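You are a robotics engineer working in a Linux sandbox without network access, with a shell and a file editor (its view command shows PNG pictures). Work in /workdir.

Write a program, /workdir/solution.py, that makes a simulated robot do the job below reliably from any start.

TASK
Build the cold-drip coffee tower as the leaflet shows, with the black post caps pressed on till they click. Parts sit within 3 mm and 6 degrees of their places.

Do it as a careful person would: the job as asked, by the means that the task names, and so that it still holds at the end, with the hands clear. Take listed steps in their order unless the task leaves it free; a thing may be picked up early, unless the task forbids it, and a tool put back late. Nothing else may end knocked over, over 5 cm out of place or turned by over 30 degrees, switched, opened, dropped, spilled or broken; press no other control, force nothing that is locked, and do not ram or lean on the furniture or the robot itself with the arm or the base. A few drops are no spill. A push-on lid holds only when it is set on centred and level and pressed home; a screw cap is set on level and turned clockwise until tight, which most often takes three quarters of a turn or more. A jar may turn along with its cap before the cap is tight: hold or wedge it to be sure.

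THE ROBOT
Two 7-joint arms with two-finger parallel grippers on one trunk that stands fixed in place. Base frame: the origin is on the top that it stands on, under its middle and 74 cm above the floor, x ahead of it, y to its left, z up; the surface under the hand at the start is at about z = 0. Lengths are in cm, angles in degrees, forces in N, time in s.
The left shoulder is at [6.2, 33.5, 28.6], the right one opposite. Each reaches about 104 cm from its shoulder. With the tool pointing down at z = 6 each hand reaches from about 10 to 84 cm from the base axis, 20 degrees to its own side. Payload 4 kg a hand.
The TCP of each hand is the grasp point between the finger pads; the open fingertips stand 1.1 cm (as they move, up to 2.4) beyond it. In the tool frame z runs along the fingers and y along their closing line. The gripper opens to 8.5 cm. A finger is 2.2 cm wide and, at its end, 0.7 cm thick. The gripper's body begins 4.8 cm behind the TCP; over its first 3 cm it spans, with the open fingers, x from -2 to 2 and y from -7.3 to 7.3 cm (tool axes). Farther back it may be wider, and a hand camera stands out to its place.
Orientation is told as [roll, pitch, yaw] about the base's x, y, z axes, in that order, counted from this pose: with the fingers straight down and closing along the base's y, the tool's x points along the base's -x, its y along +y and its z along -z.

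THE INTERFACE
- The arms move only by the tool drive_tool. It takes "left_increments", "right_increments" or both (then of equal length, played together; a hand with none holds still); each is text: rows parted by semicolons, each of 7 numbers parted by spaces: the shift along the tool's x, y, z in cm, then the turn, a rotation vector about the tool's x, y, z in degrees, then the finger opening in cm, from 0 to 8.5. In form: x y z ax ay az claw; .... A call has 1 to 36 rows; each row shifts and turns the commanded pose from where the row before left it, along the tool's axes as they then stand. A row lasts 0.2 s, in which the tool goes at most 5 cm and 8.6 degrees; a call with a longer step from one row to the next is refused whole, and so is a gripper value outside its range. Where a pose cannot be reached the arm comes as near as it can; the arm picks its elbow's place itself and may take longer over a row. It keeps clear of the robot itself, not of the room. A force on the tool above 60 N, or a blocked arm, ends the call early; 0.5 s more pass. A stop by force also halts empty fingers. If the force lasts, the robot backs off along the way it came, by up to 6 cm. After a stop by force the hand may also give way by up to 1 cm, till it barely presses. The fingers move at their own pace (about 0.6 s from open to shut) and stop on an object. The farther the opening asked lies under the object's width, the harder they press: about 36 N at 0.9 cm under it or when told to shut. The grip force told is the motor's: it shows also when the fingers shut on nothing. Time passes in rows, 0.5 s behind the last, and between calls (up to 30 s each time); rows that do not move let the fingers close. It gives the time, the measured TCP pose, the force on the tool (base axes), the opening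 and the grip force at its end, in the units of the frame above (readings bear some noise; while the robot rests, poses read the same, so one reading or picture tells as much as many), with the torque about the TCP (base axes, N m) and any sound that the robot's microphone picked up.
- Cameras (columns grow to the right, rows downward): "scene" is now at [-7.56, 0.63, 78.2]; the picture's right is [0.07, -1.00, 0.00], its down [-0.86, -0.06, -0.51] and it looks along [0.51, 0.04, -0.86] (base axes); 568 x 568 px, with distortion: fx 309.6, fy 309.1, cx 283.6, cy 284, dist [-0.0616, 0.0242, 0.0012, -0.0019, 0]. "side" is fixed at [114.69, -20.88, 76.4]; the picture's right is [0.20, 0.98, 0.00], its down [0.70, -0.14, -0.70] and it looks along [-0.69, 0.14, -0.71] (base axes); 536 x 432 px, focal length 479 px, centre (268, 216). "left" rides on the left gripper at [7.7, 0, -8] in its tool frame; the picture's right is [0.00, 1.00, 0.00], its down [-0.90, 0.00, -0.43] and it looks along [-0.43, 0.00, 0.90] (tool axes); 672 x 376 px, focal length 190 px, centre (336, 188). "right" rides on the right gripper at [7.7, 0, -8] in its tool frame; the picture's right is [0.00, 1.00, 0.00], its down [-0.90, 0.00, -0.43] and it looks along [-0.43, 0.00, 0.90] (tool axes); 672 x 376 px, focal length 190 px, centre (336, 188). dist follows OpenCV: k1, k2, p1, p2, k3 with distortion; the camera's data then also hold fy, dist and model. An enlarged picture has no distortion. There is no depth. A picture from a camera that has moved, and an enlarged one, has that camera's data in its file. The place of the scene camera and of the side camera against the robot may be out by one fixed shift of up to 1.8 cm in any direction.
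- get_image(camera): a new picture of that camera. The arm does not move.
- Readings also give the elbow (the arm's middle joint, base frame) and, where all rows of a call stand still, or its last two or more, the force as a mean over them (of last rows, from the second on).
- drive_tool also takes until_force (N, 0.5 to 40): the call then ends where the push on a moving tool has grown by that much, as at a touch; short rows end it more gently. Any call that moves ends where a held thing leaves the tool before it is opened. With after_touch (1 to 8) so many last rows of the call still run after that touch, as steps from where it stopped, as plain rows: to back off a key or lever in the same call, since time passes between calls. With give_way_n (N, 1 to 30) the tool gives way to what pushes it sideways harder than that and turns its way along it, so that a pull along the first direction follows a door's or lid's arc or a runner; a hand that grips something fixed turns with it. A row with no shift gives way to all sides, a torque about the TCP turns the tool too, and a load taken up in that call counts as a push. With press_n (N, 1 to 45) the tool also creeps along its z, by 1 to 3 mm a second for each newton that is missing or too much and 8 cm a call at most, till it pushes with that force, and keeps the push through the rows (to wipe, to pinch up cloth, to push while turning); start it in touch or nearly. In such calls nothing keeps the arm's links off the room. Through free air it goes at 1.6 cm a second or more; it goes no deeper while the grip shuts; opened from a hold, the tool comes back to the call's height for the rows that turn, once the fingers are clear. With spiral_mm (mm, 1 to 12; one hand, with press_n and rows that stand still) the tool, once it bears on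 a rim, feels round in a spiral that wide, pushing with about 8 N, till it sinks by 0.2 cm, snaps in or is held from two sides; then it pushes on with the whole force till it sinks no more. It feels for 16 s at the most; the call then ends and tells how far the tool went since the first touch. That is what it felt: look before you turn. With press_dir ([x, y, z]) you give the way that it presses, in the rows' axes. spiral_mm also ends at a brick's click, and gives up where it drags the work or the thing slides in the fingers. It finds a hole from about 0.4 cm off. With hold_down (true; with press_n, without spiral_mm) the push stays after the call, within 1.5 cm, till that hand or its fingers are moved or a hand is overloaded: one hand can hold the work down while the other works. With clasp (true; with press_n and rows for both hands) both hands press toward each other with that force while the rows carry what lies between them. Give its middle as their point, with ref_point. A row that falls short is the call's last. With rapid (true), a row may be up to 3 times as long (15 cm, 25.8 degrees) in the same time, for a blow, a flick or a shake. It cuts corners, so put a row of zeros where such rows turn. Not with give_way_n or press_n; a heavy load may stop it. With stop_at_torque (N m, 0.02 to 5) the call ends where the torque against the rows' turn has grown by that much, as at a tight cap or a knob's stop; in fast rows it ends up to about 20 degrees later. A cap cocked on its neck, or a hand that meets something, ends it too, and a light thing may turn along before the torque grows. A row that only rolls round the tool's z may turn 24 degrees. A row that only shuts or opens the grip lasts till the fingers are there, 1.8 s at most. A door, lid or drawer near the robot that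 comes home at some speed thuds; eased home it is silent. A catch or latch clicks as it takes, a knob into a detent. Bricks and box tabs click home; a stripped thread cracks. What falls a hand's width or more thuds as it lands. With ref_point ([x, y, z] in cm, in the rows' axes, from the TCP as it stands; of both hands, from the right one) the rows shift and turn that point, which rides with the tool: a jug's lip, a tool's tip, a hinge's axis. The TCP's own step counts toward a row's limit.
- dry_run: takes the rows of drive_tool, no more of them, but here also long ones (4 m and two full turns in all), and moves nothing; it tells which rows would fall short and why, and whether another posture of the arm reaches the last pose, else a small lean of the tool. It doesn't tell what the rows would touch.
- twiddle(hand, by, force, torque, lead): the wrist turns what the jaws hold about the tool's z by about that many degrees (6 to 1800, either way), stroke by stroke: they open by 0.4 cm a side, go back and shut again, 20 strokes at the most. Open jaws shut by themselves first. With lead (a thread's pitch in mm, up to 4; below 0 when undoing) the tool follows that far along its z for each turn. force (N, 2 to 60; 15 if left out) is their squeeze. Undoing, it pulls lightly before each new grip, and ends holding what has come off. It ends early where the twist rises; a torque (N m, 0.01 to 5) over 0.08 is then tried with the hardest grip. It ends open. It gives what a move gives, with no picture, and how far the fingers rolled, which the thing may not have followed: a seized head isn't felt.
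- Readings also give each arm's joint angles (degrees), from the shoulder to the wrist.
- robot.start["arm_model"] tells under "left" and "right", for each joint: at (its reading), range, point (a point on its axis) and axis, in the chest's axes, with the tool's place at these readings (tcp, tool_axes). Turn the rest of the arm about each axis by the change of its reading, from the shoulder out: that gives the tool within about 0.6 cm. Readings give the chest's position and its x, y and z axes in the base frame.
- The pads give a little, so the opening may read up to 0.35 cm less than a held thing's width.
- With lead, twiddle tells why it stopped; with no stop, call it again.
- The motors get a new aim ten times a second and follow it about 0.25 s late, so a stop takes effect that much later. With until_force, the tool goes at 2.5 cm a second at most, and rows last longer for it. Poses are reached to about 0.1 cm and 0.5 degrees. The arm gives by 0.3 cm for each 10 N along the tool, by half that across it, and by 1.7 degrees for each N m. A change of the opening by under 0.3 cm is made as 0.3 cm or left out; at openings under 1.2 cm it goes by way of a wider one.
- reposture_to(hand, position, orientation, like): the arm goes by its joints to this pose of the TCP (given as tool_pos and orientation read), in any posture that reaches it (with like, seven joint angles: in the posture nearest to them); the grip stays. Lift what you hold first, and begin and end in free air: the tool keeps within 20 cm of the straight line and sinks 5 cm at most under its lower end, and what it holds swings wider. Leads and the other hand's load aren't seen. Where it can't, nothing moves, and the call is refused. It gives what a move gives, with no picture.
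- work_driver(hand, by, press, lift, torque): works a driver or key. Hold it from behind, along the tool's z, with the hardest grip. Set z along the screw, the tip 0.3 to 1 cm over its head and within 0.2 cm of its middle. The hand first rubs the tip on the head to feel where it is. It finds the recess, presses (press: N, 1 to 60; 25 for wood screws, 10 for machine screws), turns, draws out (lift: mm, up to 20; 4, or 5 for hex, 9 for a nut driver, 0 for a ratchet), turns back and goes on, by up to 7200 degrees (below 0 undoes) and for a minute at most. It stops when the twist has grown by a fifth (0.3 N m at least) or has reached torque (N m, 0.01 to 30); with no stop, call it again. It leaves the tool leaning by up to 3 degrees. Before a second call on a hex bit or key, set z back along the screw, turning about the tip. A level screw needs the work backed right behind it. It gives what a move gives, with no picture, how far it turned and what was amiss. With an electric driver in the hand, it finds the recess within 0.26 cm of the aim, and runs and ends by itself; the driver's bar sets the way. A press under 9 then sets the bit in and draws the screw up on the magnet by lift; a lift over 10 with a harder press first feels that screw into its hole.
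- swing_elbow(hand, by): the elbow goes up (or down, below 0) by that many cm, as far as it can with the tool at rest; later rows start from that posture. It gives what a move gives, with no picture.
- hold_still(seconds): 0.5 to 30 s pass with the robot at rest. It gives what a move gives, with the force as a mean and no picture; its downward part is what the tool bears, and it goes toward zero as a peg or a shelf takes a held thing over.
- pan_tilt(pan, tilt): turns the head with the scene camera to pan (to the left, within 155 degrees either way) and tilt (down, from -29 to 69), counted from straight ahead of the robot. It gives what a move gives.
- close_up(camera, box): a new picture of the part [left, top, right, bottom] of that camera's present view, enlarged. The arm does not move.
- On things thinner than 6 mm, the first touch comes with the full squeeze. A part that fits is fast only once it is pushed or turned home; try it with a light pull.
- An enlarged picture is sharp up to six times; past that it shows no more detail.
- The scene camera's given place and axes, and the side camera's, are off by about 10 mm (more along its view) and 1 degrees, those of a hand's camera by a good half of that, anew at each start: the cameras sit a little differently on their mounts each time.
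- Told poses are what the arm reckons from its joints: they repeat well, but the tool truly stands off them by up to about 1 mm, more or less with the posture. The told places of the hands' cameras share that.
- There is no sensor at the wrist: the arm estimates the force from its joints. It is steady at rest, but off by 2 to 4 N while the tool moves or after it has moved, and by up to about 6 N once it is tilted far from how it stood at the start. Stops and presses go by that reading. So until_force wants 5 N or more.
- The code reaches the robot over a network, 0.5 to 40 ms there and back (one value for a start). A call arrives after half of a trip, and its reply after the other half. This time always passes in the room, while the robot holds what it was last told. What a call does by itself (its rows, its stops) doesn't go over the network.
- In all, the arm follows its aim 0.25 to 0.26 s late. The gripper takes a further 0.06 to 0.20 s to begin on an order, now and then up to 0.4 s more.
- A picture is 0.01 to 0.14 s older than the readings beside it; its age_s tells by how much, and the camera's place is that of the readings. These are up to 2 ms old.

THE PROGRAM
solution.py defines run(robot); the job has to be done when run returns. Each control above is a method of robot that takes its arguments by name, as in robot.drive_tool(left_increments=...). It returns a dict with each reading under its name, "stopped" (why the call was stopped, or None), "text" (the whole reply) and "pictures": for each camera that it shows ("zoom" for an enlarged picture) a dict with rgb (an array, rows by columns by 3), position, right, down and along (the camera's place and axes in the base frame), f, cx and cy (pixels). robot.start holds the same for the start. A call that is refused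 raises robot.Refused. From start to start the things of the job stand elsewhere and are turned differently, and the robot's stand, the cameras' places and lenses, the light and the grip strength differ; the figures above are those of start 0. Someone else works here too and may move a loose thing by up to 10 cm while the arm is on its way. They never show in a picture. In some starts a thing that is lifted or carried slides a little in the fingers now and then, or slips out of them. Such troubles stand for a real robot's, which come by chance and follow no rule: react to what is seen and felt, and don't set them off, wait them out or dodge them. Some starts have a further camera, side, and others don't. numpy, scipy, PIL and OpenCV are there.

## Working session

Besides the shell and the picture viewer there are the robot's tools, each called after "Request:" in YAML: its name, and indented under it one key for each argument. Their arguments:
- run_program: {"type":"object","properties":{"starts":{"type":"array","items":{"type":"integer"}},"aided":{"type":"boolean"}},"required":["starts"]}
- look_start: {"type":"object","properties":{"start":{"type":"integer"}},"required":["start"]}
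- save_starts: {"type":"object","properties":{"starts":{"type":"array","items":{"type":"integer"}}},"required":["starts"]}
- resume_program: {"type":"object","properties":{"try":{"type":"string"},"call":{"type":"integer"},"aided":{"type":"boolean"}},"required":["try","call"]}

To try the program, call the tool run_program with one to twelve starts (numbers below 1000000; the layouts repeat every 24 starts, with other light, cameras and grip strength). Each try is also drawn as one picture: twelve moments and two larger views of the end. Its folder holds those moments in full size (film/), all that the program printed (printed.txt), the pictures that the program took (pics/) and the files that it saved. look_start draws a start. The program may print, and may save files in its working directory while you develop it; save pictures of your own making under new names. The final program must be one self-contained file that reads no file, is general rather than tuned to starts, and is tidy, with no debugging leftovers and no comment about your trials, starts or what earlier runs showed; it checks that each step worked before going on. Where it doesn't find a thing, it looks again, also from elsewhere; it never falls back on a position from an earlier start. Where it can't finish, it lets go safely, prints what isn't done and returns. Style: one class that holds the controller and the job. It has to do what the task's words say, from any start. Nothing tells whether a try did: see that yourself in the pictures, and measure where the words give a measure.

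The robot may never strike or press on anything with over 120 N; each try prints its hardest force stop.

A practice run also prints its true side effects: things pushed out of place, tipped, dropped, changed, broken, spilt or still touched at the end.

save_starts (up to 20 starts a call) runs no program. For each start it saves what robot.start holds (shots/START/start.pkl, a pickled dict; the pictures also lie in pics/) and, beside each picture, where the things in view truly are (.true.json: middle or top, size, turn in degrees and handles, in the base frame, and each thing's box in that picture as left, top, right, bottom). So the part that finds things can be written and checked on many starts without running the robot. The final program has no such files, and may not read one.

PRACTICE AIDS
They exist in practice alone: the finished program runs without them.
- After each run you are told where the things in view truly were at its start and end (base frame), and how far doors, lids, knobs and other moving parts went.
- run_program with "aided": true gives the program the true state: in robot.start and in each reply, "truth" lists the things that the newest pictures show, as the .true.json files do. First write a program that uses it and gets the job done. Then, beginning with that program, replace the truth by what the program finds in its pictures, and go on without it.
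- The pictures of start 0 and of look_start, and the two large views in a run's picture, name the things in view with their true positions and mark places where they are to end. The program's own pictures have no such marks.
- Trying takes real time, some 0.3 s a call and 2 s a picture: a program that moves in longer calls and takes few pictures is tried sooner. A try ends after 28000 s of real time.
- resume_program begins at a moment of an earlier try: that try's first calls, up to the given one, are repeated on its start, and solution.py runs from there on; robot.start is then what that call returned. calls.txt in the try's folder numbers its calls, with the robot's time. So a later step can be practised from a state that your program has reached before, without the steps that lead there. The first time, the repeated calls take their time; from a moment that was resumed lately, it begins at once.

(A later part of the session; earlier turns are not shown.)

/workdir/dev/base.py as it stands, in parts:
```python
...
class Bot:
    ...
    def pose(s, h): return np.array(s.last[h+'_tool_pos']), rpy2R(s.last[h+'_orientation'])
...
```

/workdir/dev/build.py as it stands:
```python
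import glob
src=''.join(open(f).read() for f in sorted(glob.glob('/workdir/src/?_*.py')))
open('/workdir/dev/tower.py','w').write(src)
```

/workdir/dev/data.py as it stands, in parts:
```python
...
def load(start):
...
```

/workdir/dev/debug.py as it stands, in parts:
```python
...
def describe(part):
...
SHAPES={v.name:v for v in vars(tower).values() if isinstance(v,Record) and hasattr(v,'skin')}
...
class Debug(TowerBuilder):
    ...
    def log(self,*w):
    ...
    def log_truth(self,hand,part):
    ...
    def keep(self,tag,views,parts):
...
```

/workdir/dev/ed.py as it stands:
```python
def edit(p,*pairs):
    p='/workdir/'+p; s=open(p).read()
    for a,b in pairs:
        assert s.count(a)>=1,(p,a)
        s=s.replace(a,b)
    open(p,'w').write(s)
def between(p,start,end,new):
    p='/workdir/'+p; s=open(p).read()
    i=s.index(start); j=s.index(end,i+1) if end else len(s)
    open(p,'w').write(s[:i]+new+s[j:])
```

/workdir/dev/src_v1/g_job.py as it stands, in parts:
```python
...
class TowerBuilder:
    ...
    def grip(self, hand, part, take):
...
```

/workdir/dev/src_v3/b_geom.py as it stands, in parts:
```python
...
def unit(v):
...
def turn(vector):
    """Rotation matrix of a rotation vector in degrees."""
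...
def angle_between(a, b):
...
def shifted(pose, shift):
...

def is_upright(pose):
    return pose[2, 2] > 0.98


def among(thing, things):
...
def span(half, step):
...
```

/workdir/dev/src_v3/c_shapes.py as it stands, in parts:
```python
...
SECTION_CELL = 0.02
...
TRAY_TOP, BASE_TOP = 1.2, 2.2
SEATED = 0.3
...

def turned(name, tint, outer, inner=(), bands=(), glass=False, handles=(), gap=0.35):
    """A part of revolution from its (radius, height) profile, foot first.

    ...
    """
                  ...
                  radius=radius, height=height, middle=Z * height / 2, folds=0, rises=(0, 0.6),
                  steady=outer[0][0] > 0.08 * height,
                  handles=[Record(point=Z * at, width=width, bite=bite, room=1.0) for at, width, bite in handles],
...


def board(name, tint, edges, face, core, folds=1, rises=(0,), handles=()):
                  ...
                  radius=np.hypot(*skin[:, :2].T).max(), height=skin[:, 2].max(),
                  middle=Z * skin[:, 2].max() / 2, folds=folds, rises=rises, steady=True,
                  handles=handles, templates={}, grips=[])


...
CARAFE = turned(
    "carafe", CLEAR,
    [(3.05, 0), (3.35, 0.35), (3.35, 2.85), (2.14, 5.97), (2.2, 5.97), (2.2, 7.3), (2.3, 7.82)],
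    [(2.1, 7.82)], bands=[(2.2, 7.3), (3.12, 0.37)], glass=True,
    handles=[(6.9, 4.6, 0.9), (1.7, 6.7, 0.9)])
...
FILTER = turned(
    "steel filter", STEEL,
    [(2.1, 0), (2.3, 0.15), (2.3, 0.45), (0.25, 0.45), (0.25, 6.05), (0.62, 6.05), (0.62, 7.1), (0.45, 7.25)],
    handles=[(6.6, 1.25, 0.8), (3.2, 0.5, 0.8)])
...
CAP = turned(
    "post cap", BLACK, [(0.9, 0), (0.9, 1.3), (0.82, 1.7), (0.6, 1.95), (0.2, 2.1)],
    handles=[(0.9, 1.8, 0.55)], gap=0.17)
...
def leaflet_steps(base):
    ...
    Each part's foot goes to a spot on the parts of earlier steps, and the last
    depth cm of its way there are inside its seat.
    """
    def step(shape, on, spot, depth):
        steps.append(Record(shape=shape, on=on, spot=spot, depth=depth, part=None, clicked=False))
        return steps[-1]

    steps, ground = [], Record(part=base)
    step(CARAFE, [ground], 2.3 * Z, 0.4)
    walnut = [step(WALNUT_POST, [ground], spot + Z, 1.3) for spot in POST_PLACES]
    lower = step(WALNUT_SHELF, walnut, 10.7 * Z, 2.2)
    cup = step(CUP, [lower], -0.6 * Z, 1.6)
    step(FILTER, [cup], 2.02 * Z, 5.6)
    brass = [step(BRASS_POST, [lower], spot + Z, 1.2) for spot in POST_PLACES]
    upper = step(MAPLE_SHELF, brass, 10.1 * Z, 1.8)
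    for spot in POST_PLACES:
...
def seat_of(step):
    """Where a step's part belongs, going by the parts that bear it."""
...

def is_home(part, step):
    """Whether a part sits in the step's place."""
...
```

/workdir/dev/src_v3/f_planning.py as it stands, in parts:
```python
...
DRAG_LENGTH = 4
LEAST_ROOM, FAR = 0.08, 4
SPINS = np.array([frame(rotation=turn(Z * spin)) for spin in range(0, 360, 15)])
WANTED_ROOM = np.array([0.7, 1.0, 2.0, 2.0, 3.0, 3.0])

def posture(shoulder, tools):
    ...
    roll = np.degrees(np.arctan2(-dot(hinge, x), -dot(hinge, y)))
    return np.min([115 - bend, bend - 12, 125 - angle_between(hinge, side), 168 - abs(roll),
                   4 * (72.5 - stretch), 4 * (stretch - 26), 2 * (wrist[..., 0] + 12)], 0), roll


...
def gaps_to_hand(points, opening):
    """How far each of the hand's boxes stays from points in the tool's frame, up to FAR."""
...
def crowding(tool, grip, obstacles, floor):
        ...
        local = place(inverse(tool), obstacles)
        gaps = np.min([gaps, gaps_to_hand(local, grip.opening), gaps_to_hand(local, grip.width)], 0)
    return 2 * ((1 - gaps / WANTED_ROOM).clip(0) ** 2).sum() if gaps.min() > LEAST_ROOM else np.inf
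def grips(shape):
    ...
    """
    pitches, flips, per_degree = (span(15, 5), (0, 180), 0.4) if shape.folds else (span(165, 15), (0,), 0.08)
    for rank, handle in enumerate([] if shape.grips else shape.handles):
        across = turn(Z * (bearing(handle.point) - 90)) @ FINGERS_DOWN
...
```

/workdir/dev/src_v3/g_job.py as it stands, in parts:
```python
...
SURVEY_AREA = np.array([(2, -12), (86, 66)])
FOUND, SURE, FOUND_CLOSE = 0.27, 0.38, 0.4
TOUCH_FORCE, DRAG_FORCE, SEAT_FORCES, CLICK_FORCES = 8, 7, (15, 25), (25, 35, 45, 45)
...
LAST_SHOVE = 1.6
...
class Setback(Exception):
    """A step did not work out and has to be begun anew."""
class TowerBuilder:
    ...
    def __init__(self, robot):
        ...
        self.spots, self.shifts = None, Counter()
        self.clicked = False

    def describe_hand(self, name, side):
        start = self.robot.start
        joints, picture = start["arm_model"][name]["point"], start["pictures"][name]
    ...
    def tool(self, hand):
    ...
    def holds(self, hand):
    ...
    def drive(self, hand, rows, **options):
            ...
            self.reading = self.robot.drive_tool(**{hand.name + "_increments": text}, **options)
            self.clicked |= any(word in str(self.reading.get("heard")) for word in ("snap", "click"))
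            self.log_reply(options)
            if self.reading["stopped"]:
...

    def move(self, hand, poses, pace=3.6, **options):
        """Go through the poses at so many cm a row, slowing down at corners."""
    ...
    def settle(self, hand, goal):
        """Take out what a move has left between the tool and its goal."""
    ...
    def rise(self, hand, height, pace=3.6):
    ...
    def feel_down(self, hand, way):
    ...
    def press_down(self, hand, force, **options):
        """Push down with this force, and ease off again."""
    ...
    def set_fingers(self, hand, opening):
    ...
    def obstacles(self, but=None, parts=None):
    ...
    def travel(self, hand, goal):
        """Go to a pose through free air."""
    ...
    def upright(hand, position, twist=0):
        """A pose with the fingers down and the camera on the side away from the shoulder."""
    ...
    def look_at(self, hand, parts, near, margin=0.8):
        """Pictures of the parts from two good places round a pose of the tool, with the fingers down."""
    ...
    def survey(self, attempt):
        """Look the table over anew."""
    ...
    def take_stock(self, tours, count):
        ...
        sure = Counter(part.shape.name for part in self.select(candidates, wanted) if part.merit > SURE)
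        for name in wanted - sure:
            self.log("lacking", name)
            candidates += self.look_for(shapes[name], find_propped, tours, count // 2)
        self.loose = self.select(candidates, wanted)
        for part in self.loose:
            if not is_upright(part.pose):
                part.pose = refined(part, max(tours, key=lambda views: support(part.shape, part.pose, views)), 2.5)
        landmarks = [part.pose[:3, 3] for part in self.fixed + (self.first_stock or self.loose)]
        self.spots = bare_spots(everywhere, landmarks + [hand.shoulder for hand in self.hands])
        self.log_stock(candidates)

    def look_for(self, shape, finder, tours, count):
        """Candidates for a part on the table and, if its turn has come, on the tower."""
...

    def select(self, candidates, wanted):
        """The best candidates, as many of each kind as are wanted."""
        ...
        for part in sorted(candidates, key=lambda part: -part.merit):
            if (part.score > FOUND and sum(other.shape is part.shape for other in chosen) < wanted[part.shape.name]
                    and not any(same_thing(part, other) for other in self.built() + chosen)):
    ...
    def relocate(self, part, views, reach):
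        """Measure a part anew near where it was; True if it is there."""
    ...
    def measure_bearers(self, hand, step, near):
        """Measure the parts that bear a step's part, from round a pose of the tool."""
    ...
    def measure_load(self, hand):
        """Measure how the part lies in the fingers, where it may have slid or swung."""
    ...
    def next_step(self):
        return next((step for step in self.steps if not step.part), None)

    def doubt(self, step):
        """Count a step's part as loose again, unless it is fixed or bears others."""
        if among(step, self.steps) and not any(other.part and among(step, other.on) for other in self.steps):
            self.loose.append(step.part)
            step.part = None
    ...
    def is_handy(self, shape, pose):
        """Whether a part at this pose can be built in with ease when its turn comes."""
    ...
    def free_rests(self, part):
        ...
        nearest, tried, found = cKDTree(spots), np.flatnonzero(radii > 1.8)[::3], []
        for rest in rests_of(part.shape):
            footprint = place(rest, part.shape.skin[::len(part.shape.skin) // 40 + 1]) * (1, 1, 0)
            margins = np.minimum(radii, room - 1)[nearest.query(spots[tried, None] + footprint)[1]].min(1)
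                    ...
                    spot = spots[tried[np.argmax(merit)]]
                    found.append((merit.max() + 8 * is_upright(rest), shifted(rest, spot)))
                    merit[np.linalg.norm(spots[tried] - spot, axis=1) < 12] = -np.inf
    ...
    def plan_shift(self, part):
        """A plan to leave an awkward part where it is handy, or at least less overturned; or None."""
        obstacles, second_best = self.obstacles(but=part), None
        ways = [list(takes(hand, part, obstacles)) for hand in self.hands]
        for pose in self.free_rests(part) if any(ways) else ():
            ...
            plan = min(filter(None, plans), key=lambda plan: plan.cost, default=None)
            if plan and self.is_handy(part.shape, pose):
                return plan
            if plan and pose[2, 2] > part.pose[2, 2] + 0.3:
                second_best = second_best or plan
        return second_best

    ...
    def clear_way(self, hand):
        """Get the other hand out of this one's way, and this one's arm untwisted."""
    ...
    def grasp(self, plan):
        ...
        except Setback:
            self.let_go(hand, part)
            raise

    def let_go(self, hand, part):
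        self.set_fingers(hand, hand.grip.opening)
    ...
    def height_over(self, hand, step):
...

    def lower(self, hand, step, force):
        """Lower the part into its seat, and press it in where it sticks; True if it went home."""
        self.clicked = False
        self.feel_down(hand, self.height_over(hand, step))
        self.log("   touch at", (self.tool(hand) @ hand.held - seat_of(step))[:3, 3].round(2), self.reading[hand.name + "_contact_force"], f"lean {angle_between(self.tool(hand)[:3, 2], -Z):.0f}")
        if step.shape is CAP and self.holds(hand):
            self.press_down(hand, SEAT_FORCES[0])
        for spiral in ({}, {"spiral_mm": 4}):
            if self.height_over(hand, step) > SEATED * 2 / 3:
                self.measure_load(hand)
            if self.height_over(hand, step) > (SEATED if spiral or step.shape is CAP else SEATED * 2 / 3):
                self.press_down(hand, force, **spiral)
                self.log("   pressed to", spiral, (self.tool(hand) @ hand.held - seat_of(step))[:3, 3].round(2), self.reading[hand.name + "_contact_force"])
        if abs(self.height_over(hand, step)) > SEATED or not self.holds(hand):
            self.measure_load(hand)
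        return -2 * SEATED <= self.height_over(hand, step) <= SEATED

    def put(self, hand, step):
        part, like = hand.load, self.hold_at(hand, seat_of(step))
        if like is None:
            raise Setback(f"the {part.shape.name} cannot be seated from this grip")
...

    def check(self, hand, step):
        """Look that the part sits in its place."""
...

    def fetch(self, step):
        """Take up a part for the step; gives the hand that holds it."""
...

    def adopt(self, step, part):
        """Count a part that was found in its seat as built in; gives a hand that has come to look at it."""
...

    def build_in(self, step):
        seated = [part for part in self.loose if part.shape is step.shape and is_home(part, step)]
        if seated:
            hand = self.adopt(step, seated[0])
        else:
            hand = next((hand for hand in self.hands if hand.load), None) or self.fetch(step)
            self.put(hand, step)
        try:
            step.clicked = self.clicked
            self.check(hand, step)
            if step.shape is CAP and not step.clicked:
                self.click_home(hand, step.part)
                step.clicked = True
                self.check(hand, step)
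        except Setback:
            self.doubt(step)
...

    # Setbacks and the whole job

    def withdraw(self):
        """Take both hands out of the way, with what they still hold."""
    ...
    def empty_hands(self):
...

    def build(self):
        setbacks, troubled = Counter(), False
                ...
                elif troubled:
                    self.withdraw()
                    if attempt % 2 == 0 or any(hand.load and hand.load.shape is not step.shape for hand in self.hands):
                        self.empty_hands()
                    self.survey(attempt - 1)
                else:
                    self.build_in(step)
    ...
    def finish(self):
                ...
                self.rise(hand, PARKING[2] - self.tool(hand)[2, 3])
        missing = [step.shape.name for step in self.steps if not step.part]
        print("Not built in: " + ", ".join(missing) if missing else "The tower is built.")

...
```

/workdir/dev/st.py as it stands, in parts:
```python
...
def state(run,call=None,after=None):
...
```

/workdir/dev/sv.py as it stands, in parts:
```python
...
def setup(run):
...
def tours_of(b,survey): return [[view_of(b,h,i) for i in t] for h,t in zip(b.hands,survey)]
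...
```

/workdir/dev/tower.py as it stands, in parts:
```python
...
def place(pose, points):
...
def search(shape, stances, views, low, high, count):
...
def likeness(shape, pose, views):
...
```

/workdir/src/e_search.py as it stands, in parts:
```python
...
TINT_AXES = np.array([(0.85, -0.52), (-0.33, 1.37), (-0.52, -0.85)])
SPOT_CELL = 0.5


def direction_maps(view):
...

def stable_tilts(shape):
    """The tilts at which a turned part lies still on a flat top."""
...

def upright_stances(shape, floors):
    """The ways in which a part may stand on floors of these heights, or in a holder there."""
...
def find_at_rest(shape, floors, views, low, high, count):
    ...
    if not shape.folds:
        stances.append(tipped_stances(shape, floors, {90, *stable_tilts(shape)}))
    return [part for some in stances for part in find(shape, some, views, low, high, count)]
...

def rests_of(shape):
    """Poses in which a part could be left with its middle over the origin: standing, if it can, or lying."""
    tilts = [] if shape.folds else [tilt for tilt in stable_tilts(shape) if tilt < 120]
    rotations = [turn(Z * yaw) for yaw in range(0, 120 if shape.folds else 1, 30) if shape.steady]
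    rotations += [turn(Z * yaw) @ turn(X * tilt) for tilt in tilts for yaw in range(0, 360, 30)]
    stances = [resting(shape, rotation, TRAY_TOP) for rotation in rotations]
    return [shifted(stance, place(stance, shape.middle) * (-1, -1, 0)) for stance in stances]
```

```bash
cd /workdir/dev; cat > g13.py <<'E'
from st import *
for run,k,shape,true in [('023_start4',1,WALNUT_POST,(46.3,-30.8,2.2)),('023_start4',2,WALNUT_POST,(46.3,-30.8,2.2)),('023_start5',1,WALNUT_POST,(30.3,-2,1)),('023_start5',2,WALNUT_POST,(32.4,1.3,1)),('023_start5',3,WALNUT_POST,(32.4,1.3,1)),('023_start8',3,WALNUT_POST,(43.7,-8.7,1.6))]:
    b0,S=setup(run)
    for side in (1,-1):
      if true[1]*side>-10:
        V=tours_of(b0,S[k])[int(side<0)]
        st=tipped_stances(shape,(0,TRAY_TOP),{90}); lo,hi=np.sort(SURVEY_AREA*(1,side),0)
        for i,p in enumerate(search(shape,st,V,lo,hi,14)):
            if np.linalg.norm(place(p,shape.middle)-true)<2:
                q=fit(shape,p,V,(0.5,0.5,0.5,6,6,6),0.45); q2=fit(shape,q,V,(0.5,0.5,0.5,6,6,6),0.45); q3=fit(shape,p,V,(0.5,0.5,0.5,6,6,6),0.8)
                t=time.time(); r=refined(Record(shape=shape,pose=q),V,1)
                print(run,k,side,'rank',i,[round(float(likeness(shape,x,V)),2) for x in (q,q2,q3,r)],f'{time.time()-t:.1f}s')
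E
timeout 570 python3 g13.py
```

```text
023_start4 1 -1 rank 0 [0.25, 0.25, 0.4, 0.4] 1.4s
023_start4 2 -1 rank 0 [0.29, 0.3, 0.3, 0.38] 1.5s
023_start5 1 1 rank 0 [0.45, 0.45, 0.45, 0.45] 1.4s
023_start5 1 -1 rank 0 [0.31, 0.32, 0.32, 0.45] 1.3s
023_start5 1 -1 rank 2 [0.2, 0.23, 0.2, 0.24] 1.3s
023_start5 1 -1 rank 4 [0.21, 0.21, 0.21, 0.45] 1.3s
023_start5 2 1 rank 0 [0.42, 0.42, 0.42, 0.42] 1.5s
023_start5 2 1 rank 1 [0.16, 0.15, 0.16, 0.26] 1.5s
023_start5 2 -1 rank 0 [0.33, 0.33, 0.46, 0.34] 1.4s
023_start5 2 -1 rank 2 [0.22, 0.21, 0.22, 0.45] 1.4s
023_start5 3 1 rank 0 [0.49, 0.49, 0.49, 0.49] 1.4s
023_start5 3 1 rank 1 [0.24, 0.24, 0.25, 0.49] 1.4s
023_start5 3 -1 rank 0 [0.5, 0.5, 0.5, 0.5] 1.6s
023_start8 3 1 rank 0 [0.3, 0.34, 0.3, 0.38] 1.5s
023_start8 3 1 rank 8 [0.19, 0.2, 0.19, 0.38] 1.5s
023_start8 3 -1 rank 0 [0.47, 0.47, 0.47, 0.47] 1.5s
023_start8 3 -1 rank 1 [0.29, 0.29, 0.29, 0.47] 1.5s
```

```bash
cd /workdir/dev; python3 - <<'E'
from ed import *
# --- shapes: tipping, what covers what
edit('src/c_shapes.py',
('''def turned(name, tint,''','''def tipping(profile, section):
    """For each whole degree of tilt at which a turned part is let go, the tilt at which it comes to rest."""
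    rows, columns = np.nonzero(section)
    weight_at, tilts = np.average(rows, weights=columns) * SECTION_CELL, np.radians(np.arange(181))[:, None]
    lift = ((weight_at - profile[:, 1]) * np.cos(tilts) + profile[:, 0] * np.sin(tilts)).max(1)
    rests = np.array([max(tilt - 4, 0) + lift[max(tilt - 4, 0):tilt + 5].argmin() for tilt in range(181)])
    for _ in range(6):
        rests = rests[rests]
    return rests


def turned(name, tint,'''),
('steady=outer[0][0] > 0.08 * height,','tips_to=tipping(profile, section),'),
('rises=rises, steady=True,','rises=rises, tips_to=np.zeros(181, int),'),
('''    depth cm of its way there are inside its seat.
''','''    depth cm of its way there are inside its seat. It may cover further parts.
'''),
('''    def step(shape, on, spot, depth):
        steps.append(Record(shape=shape, on=on, spot=spot, depth=depth, part=None, clicked=False))
''','''    def step(shape, on, spot, depth, over=()):
        steps.append(Record(shape=shape, on=on, spot=spot, depth=depth, covers=[*on, *over],
                            part=None, clicked=False))
'''),
('    step(CARAFE, [ground]','    carafe = step(CARAFE, [ground]'),
('10.7 * Z, 2.2)','10.7 * Z, 2.2, over=[carafe])'),
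('    step(FILTER, [cup]','    sieve = step(FILTER, [cup]'),
('10.1 * Z, 1.8)','10.1 * Z, 1.8, over=[sieve])'))
edit('src/b_geom.py',('''def is_upright(pose):''','''def tilt_of(pose):
    return round(angle_between(pose[:3, 2], Z))


def is_upright(pose):'''))
between('src/e_search.py','def stable_tilts(shape):','def upright_stances','''def settled(shape, pose):
    """The pose into which a part tips when it is let go on a flat top."""
    tipped = turn(unit(np.cross(Z, pose[:3, 2])) * (shape.tips_to[tilt_of(pose)] - tilt_of(pose))) @ pose[:3, :3]
    rest = resting(shape, tipped, place(pose, shape.skin)[:, 2].min())
    return shifted(rest, (place(pose, shape.middle) - place(rest, shape.middle)) * (1, 1, 0))


''')
edit('src/e_search.py',('{90, *stable_tilts(shape)}','{90, *shape.tips_to[35:]} - {0}'))
between('src/e_search.py','def rests_of(shape):',None,'''def rests_of(shape):
    """Poses with its middle over the origin in which a part could be let go, each with its merit.

    It may stand or lie; a squat part may also be let go askew, to tip into one of those poses.
    """
    steady = [tilt for tilt in set(shape.tips_to[8:]) if tilt < 120]
    askew = [tilt for tilt in TIPPING_TILTS
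             if shape.height < 4 and not shape.folds and shape.tips_to[tilt + 12] < tilt]
    for tilt in steady + askew:
        for yaw in range(0, 360 if tilt else 120 if shape.folds else 1, 30):
            stance = resting(shape, turn(Z * yaw) @ turn(X * tilt), TRAY_TOP + 0.4 * (tilt in askew))
            merit = 8 * (shape.tips_to[tilt] == 0) - 16 * (tilt in askew)
            yield shifted(stance, place(stance, shape.middle) * (-1, -1, 0)), merit


''')
edit('src/e_search.py',('SPOT_CELL = 0.5\n','SPOT_CELL = 0.5\nTIPPING_TILTS = (28, 50, 105, 135)\n'))
# --- planning
edit('src/f_planning.py',
('''    return np.min([115 - bend, bend - 12, 125 - angle_between(hinge, side), 168 - abs(roll),
                   4 * (72.5 - stretch), 4 * (stretch - 26), 2 * (wrist[..., 0] + 12)], 0), roll
''','''    from_other_arm = np.hypot(wrist[..., 0] - 4, wrist[..., 1] + 2 * shoulder[1])
    return np.min([115 - bend, bend - 12, 125 - angle_between(hinge, side), 168 - abs(roll), 4 * (72.5 - stretch),
                   4 * (stretch - 26), 2 * (wrist[..., 0] + 12), 4 * (from_other_arm - 25)], 0), roll
'''),
('''    pitches, flips, per_degree = (span(15, 5), (0, 180), 0.4) if shape.folds else (span(165, 15), (0,), 0.08)
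''','''    pitches, flips, per_degree = (span(15, 5), (0, 180), 0.4) if shape.folds else (span(180, 15)[1:], (0,), 0.08)
'''),
('gaps_to_hand(local, grip.width)], 0)','gaps_to_hand(local, grip.width - PAD_GIVE)], 0)'),
('LEAST_ROOM, FAR = 0.08, 4\n','LEAST_ROOM, FAR = 0.08, 4\nPAD_GIVE = 0.1\n'))
# --- job
edit('src/g_job.py',
('''        self.clicked = False

    def describe_hand''','''
    def describe_hand'''),
('''            self.clicked |= any(word in str(self.reading.get("heard")) for word in ("snap", "click"))
''','''            self.listen()
'''),
('''    def move(self, hand, poses, pace=3.6''','''    def listen(self):
        """Note the click of the cap whose turn it is."""
        step = self.next_step()
        if step and step.shape is CAP and any(word in str(self.reading.get("heard")) for word in ("snap", "click")):
            step.clicked = True

    def move(self, hand, poses, pace=3.6'''),
('''        for name in wanted - sure:
            self.log("lacking", name)
            candidates += self.look_for(shapes[name], find_propped, tours, count // 2)
        self.loose = self.select(candidates, wanted)
        for part in self.loose:
            if not is_upright(part.pose):
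                part.pose = refined(part, max(tours, key=lambda views: support(part.shape, part.pose, views)), 2.5)
''','''        for name in wanted - sure:
            self.log("lacking", name)
            candidates += self.look_for(shapes[name], find_propped, tours, count // 2)
        for part in self.select(candidates, wanted + Counter(3 * list(wanted - sure)), GLIMPSED):
            if not is_upright(part.pose):
                views = max(tours, key=lambda views: support(part.shape, part.pose, views))
                part.pose = refined(part, views, 2.5)
                part.score = likeness(part.shape, part.pose, views)
                part.merit = self.merit(part)
        self.loose = self.select(candidates, wanted)
'''),
('def select(self, candidates, wanted):','def select(self, candidates, wanted, least=FOUND):'),
('if (part.score > FOUND and sum(other','if (part.score > least and sum(other'),
('FOUND, SURE, FOUND_CLOSE = 0.27, 0.38, 0.4','GLIMPSED, FOUND, SURE, FOUND_CLOSE = 0.18, 0.27, 0.38, 0.4'),
('''        return next((step for step in self.steps if not step.part), None)

    def doubt(self, step):
        """Count a step's part as loose again, unless it is fixed or bears others."""
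        if among(step, self.steps) and not any(other.part and among(step, other.on) for other in self.steps):
''','''        return next((step for step in self.steps if not is_done(step)), None)

    def exposed(self):
        """The steps whose parts are built in, but neither covered nor clicked fast."""
        return [step for step in self.steps if step.part and not step.clicked
                and not any(other.part and among(step, other.covers) for other in self.steps)]

    def doubt(self, step):
        """Count a step's part as loose again, if it is exposed."""
        if among(step, self.exposed()):
'''),
('        for rest in rests_of(part.shape):\n','        for rest, own_merit in rests_of(part.shape):\n'),
('merit.max() + 8 * is_upright(rest)','merit.max() + own_merit'),
('''        obstacles, second_best = self.obstacles(but=part), None
''','''        obstacles, second_best, least_tilt = self.obstacles(but=part), None, tilt_of(part.pose) - 20
'''),
('''            if plan and self.is_handy(part.shape, pose):
                return plan
            if plan and pose[2, 2] > part.pose[2, 2] + 0.3:
                second_best = second_best or plan
''','''            rest = settled(part.shape, pose)
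            if plan and self.is_handy(part.shape, rest):
                return plan
            if plan and tilt_of(rest) < least_tilt:
                second_best, least_tilt = plan, tilt_of(rest)
'''),
('''        self.let_go(hand, part)
        if not self.relocate(part, self.look_at(hand, [part], shifted(self.tool(hand), 3 * Z), 3), 3):
''','''        self.let_go(hand, part)
        part.pose = settled(part.shape, part.pose)
        if not self.relocate(part, self.look_at(hand, [part], shifted(self.tool(hand), 3 * Z), 3), 3):
'''))
between('src/g_job.py','    def lower(self, hand, step, force):','    def put(self','''    def lower(self, hand, step, force):
        """Lower the part into its seat, and press it in where it sticks; True if it went home."""
        def sticks(height):
            return not step.clicked and self.height_over(hand, step) > height

        self.feel_down(hand, self.height_over(hand, step))
        self.log("   touch at", (self.tool(hand) @ hand.held - seat_of(step))[:3, 3].round(2), self.reading[hand.name + "_contact_force"], f"lean {angle_between(self.tool(hand)[:3, 2], -Z):.0f}")
        if step.shape is CAP and self.holds(hand):
            self.press_down(hand, SEAT_FORCES[0])
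        for spiral in ({}, {"spiral_mm": 4}):
            if sticks(SEATED * 2 / 3):
                self.measure_load(hand)
            if sticks(SEATED if spiral or step.shape is CAP else SEATED * 2 / 3):
                self.press_down(hand, force, **spiral)
                self.log("   pressed to", spiral, (self.tool(hand) @ hand.held - seat_of(step))[:3, 3].round(2), self.reading[hand.name + "_contact_force"])
        if not step.clicked and (abs(self.height_over(hand, step)) > SEATED or not self.holds(hand)):
            self.measure_load(hand)
        return step.clicked or -2 * SEATED <= self.height_over(hand, step) <= SEATED

''')
between('src/g_job.py','    def check(self, hand, step):','    def fetch(self','''    def check(self, hand, step, near):
        """Look, from round a pose of the tool, that the part sits in its place."""
        part = step.part
        views = self.look_at(hand, [part], near)
        seen = self.relocate(part, views, 0.8)
        self.log("   check", part.shape.name, (part.pose - seat_of(step))[:3, 3].round(2), f"tilt {angle_between(part.pose[:3, 2], Z):.1f}")
        self.log_truth(hand, part)
        self.keep("check", views, [part])
        if seen and not is_home(part, step):
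            self.measure_bearers(hand, step, self.tool(hand))
        if not step.clicked and not (seen and is_home(part, step)):
            self.doubt(step)
            raise Setback(f"the {part.shape.name} does not sit in its place")

    def nearer_hand(self, part):
        """The empty hand that is nearer to a part, with its way cleared."""
        hand = min((hand for hand in self.hands if not hand.load),
                   key=lambda hand: np.linalg.norm(part.pose[:3, 3] - hand.shoulder))
        self.clear_way(hand)
        return hand

    def inspect(self, step):
        hand = self.nearer_hand(step.part)
        self.check(hand, step, self.upright(hand, place(step.part.pose, Z * (step.shape.height + 5))))

    def click_home(self, step):
        """Press on a cap's crown with the shut fingertips, harder and harder, till it clicks."""
        hand = self.nearer_hand(step.part)
        self.set_fingers(hand, 0)
        above = self.upright(hand, place(step.part.pose, Z * (CAP.height + tip_reach(0) + 1.2)))
        self.travel(hand, above)
        self.settle(hand, above)
        self.feel_down(hand, 2)
        self.log(f"   crown at {self.tool(hand)[2, 3] - above[2, 3] + 1.2:.2f}")
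        for force in CLICK_FORCES:
            if not step.clicked:
                self.press_down(hand, force)
                self.log(f"   {force} N: {self.tool(hand)[2, 3] - above[2, 3] + 1.2:.2f}", step.clicked, self.reading[hand.name + "_contact_force"])
        if not step.clicked:
            self.rise(hand, -LAST_SHOVE, 0.15)
            self.log("   shove", step.clicked, self.reading[hand.name + "_contact_force"])
        self.move(hand, [above], 0.8)
        self.set_fingers(hand, 4)
        self.check(hand, step, shifted(above, 3 * Z))
        if not step.clicked:
            raise Setback("the post cap does not click")

''')
between('src/g_job.py','    def adopt(self, step, part):','    # Setbacks and the whole job','''    def build_in(self, step):
        """Do a step; a part that is found in its seat already is only looked at."""
        seated = [part for part in self.loose if part.shape is step.shape and is_home(part, step)]
        if seated and not step.part:
            self.loose = [part for part in self.loose if part is not seated[0]]
            step.part = seated[0]
            self.inspect(step)
        elif not step.part:
            hand = next((hand for hand in self.hands if hand.load), None) or self.fetch(step)
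            self.put(hand, step)
            self.check(hand, step, shifted(self.tool(hand), 3 * Z))
        if not is_done(step):
            self.click_home(step)

''')
edit('src/g_job.py',
('''                    self.withdraw()
                    if attempt % 2 == 0 or any(hand.load and hand.load.shape is not step.shape for hand in self.hands):
                        self.empty_hands()
                    self.survey(attempt - 1)
''','''                    self.recover(step, attempt)
'''),
('''    def build(self):''','''    def recover(self, step, attempt):
        """After a setback, find out anew where things are and that the tower is still whole."""
        self.withdraw()
        if attempt % 2 == 0 or any(hand.load and hand.load.shape is not step.shape for hand in self.hands):
            self.empty_hands()
        self.survey(max(attempt - 1, 0))
        for built in self.exposed():
            self.inspect(built)

    def build(self):'''),
('for step in self.steps if not step.part]\n        print','for step in self.steps if not is_done(step)]\n        print'))
edit('src/c_shapes.py',('''def is_home(part, step):''','''def is_done(step):
    return step.part is not None and (step.clicked or step.shape is not CAP)


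def is_home(part, step):'''))
E
python3 - <<'E'
import sys; sys.path.insert(0,'/workdir/dev')
from debug import *
for s in SHAPES.values():
    if s.handles:
        t=s.tips_to; print(s.name,[(int(k),int(t[k])) for k in range(181) if k==0 or t[k]!=t[k-1]],sorted({tilt_of(p) for p,m in rests_of(s)}))
E
```

```text
carafe [(0, 0), (44, 102), (154, 180)] [0, 102]
walnut post [(0, 0), (3, 90), (179, 180)] [90]
walnut shelf [(0, 0)] [0]
brewing cup [(0, 0), (28, 90), (147, 180)] [0, 90]
steel filter [(0, 0), (60, 104), (176, 180)] [0, 104]
brass post [(0, 0), (11, 90), (178, 180)] [0, 90]
maple shelf [(0, 0)] [0]
post cap [(0, 0), (44, 90), (150, 159), (171, 180)] [0, 28, 90, 105, 135]
brass dripper [(0, 0), (5, 58), (87, 90), (125, 180)] [58, 90, 105]
water funnel [(0, 0), (13, 54), (59, 90), (147, 180)] [0, 54, 90]
funnel lid [(0, 0), (87, 90), (96, 140), (163, 180)] [0, 28, 50, 90]
```

```bash
cd /workdir; python3 - <<'E'
import sys; sys.path.insert(0,'dev')
from ed import *
edit('src/e_search.py',('''    steady = [tilt for tilt in set(shape.tips_to[8:]) if tilt < 120]
''','''    steady = [tilt for tilt in range(120) if np.all(shape.tips_to[max(tilt - 8, 0):tilt + 9] == tilt)]
'''))
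E
grep -h -B8 -A4 "crown at" runs/01[5-9]*/log.txt runs/02*/log.txt | grep "touch\|check\|crown\|N:\|pressed" | cut -c1-120 | head -30; grep -h -A2 "touch at" runs/02*/log.txt | grep -B1 -A1 "snap" | grep touch | awk '{print $3,$4,$5,$6}' | tr -d '[]' | awk '{print $3}' | sort -n | sed -n '1p;$p'; cd dev; cat > g14.py <<'E'
from st import *
for run,msg in [('023_start3','no brass dripper is'),('023_start18','no funnel lid is'),('023_start18','does not go into'),('023_start5','shift to post cap')]:
    b=state(run,after=msg)
    for s in b.steps: s.covers=s.on
    step=b.next_step(); part=[p for p in b.loose if p.shape is step.shape and not is_upright(p.pose)][0]
    print(run,describe(part))
    for k in range(3):
        t=time.time(); plan=b.plan_shift(part)
        if not plan: print('  none',f'{time.time()-t:.0f}s'); break
        put=best_hold(plan.hand,part.shape,plan.target,plan.grip,b.obstacles(but=part))[1]
        part.pose=shifted(settled(part.shape,plan.target),-0.4*Z*(tilt_of(plan.target) in TIPPING_TILTS))
        print('  shift',plan.hand.name,round(plan.cost,1),describe(Record(shape=part.shape,pose=plan.target)),'lean',round(angle_between(plan.take[:3,2],-Z)),round(angle_between(put[:3,2],-Z)),'w',plan.grip.width,'->',describe(part),f'{time.time()-t:.0f}s')
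        if b.is_handy(part.shape,part.pose): print('  handy'); break
    p=b.choose([part],b.hands,seat_of(step)); print('  direct',p and (p.hand.name,round(p.cost,1)))
E
timeout 570 python3 g14.py
```

```text
   touch at 0.12 [-1.0, 0.0, 0.7] lean 0
   pressed to 0.07 [-2.7, -2.0, 14.4]
   check 0.79 [0.08 0.03 0.14] tilt 0.3
   crown at -0.07
   25 N: -0.24 True [-1.6, -2.2, 24.4]
   check 0.80 [ 0.14 -0.07  0.06] tilt 0.3
   touch at [0.01 0.04 0.07] [-0.8, -0.2, 0.4] lean 0
   pressed to [0.14 0.09 0.  ] [-0.9, -1.5, 15.4]
   check 0.78 [-0.01 -0.06  0.18] tilt 0.2 nominal [9.29 6.8  0.2 ]
   crown at -0.12
   25 N: -0.27 True [-2.3, 0.0, 26.6]
   check 0.76 [-0.04 -0.12  0.06] tilt 0.3 nominal [9.26 6.74 0.08]
   touch at [0.03 0.01 0.14] [-0.3, 1.0, 1.4] lean 0
   pressed to [0.13 0.06 0.09] [0.0, 0.0, 10.9]
   check 0.76 [-0.03  0.06  0.22] tilt 0.5
   crown at -0.12
   25 N: -0.29 True [0.3, -0.3, 15.8]
   check 0.78 [-0.01  0.06  0.03] tilt 0.2
   touch at [0.03 0.   0.1 ] [0.3, 1.2, 4.4] lean 0
   pressed to [0.06 0.07 0.1 ] [0.8, 0.7, 7.0]
   check 0.79 [-0.01 -0.04  0.1 ] tilt 0.6
   crown at -0.06
   25 N: -0.17 True [1.3, 2.2, 12.8]
   check 0.80 [ 0.   -0.03 -0.02] tilt 0.5
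   touch at [0.07 0.1  0.28] [0.8, 1.1, 3.0] lean 0
   pressed to [0.08 0.09 0.26] [1.2, 2.2, 10.6]
   check 0.76 [-0.05  0.    0.15] tilt 0.5
   crown at -0.03
   25 N: -0.19 True [0.1, 1.5, 15.3]
   check 0.81 [ 0.01 -0.    0.05] tilt 0.4
0.01
0.24
023_start3 brass dripper [37.03 10.4   1.99] tilt 179.8
  shift left 18.6 brass dripper [45.   22.    4.03] tilt 105.0 lean 45 33 w 2.7 -> brass dripper [45.   22.    3.19] tilt 90.0 8s
  handy
  direct ('right', np.float64(9.6))
023_start18 funnel lid [62.29 18.66  2.81] tilt 179.8
  none 9s
  direct None
023_start18 funnel lid [61.23 19.72  2.79] tilt 140.2
  shift left 27.0 funnel lid [44.5  23.    4.46] tilt 50.0 lean 37 62 w 6 -> funnel lid [44.5  23.    2.78] tilt 0.0 2s
  handy
  direct ('left', np.float64(0.3))
023_start5 post cap [ 29.5 -22.2   0.8] tilt 95.2
  shift left 16.3 post cap [57.  18.5  2.1] tilt 90.0 lean 5 0 w 1.8 -> post cap [57.  18.5  2.1] tilt 90.0 2s
  handy
  direct ('left', np.float64(17.2))
```

```bash
cd /workdir/dev; sed -i 's/for tilt in range(120) if np.all/for tilt in range(150) if np.all/' ../src/e_search.py; python3 build.py; (python3 ts.py 0 1 2 3 4 5 > /tmp/a.txt 2>&1 & python3 ts.py 6 7 8 9 10 11 > /tmp/b.txt 2>&1; wait); cat /tmp/a.txt /tmp/b.txt | cut -c1-250
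```

```text
0 17 69s FALSE: post cap 0.42, brass dripper 0.34
1 17 75s FALSE: steel filter 0.33, brass post 0.33, post cap 0.33
2 17 73s steel filter 0.44 | FALSE: 
3 17 69s FALSE: steel filter 0.31, brass post 0.34, post cap 0.31
4 17 89s FALSE: brass post 0.31
5 17 69s FALSE: brass post 0.34, post cap 0.35
6 17 77s FALSE: steel filter 0.32, post cap 0.34
7 17 74s brass post 0.44 | FALSE: steel filter 0.33, brass post 0.31
8 17 73s funnel lid 0.45 | brewing cup 0.44 | FALSE: post cap 0.31
9 17 70s brass dripper 0.40 | FALSE: brass post 0.32, post cap 0.31
10 17 70s FALSE: post cap 0.32
11 17 69s FALSE: steel filter 0.33, brass post 0.38, post cap 0.33
```

```bash
cd /workdir; echo '{"rows":28,"most":1,"carafe":0.3,"walnut post":0.2,"walnut shelf":0.15,"brewing cup":0.3,"steel filter":0.25,"brass post":0.2,"maple shelf":0.25,"post cap":0.3,"brass dripper":0.6,"water funnel":0.6,"funnel lid":0.6}' > dev/drops.json
```

```text
(no output)
```

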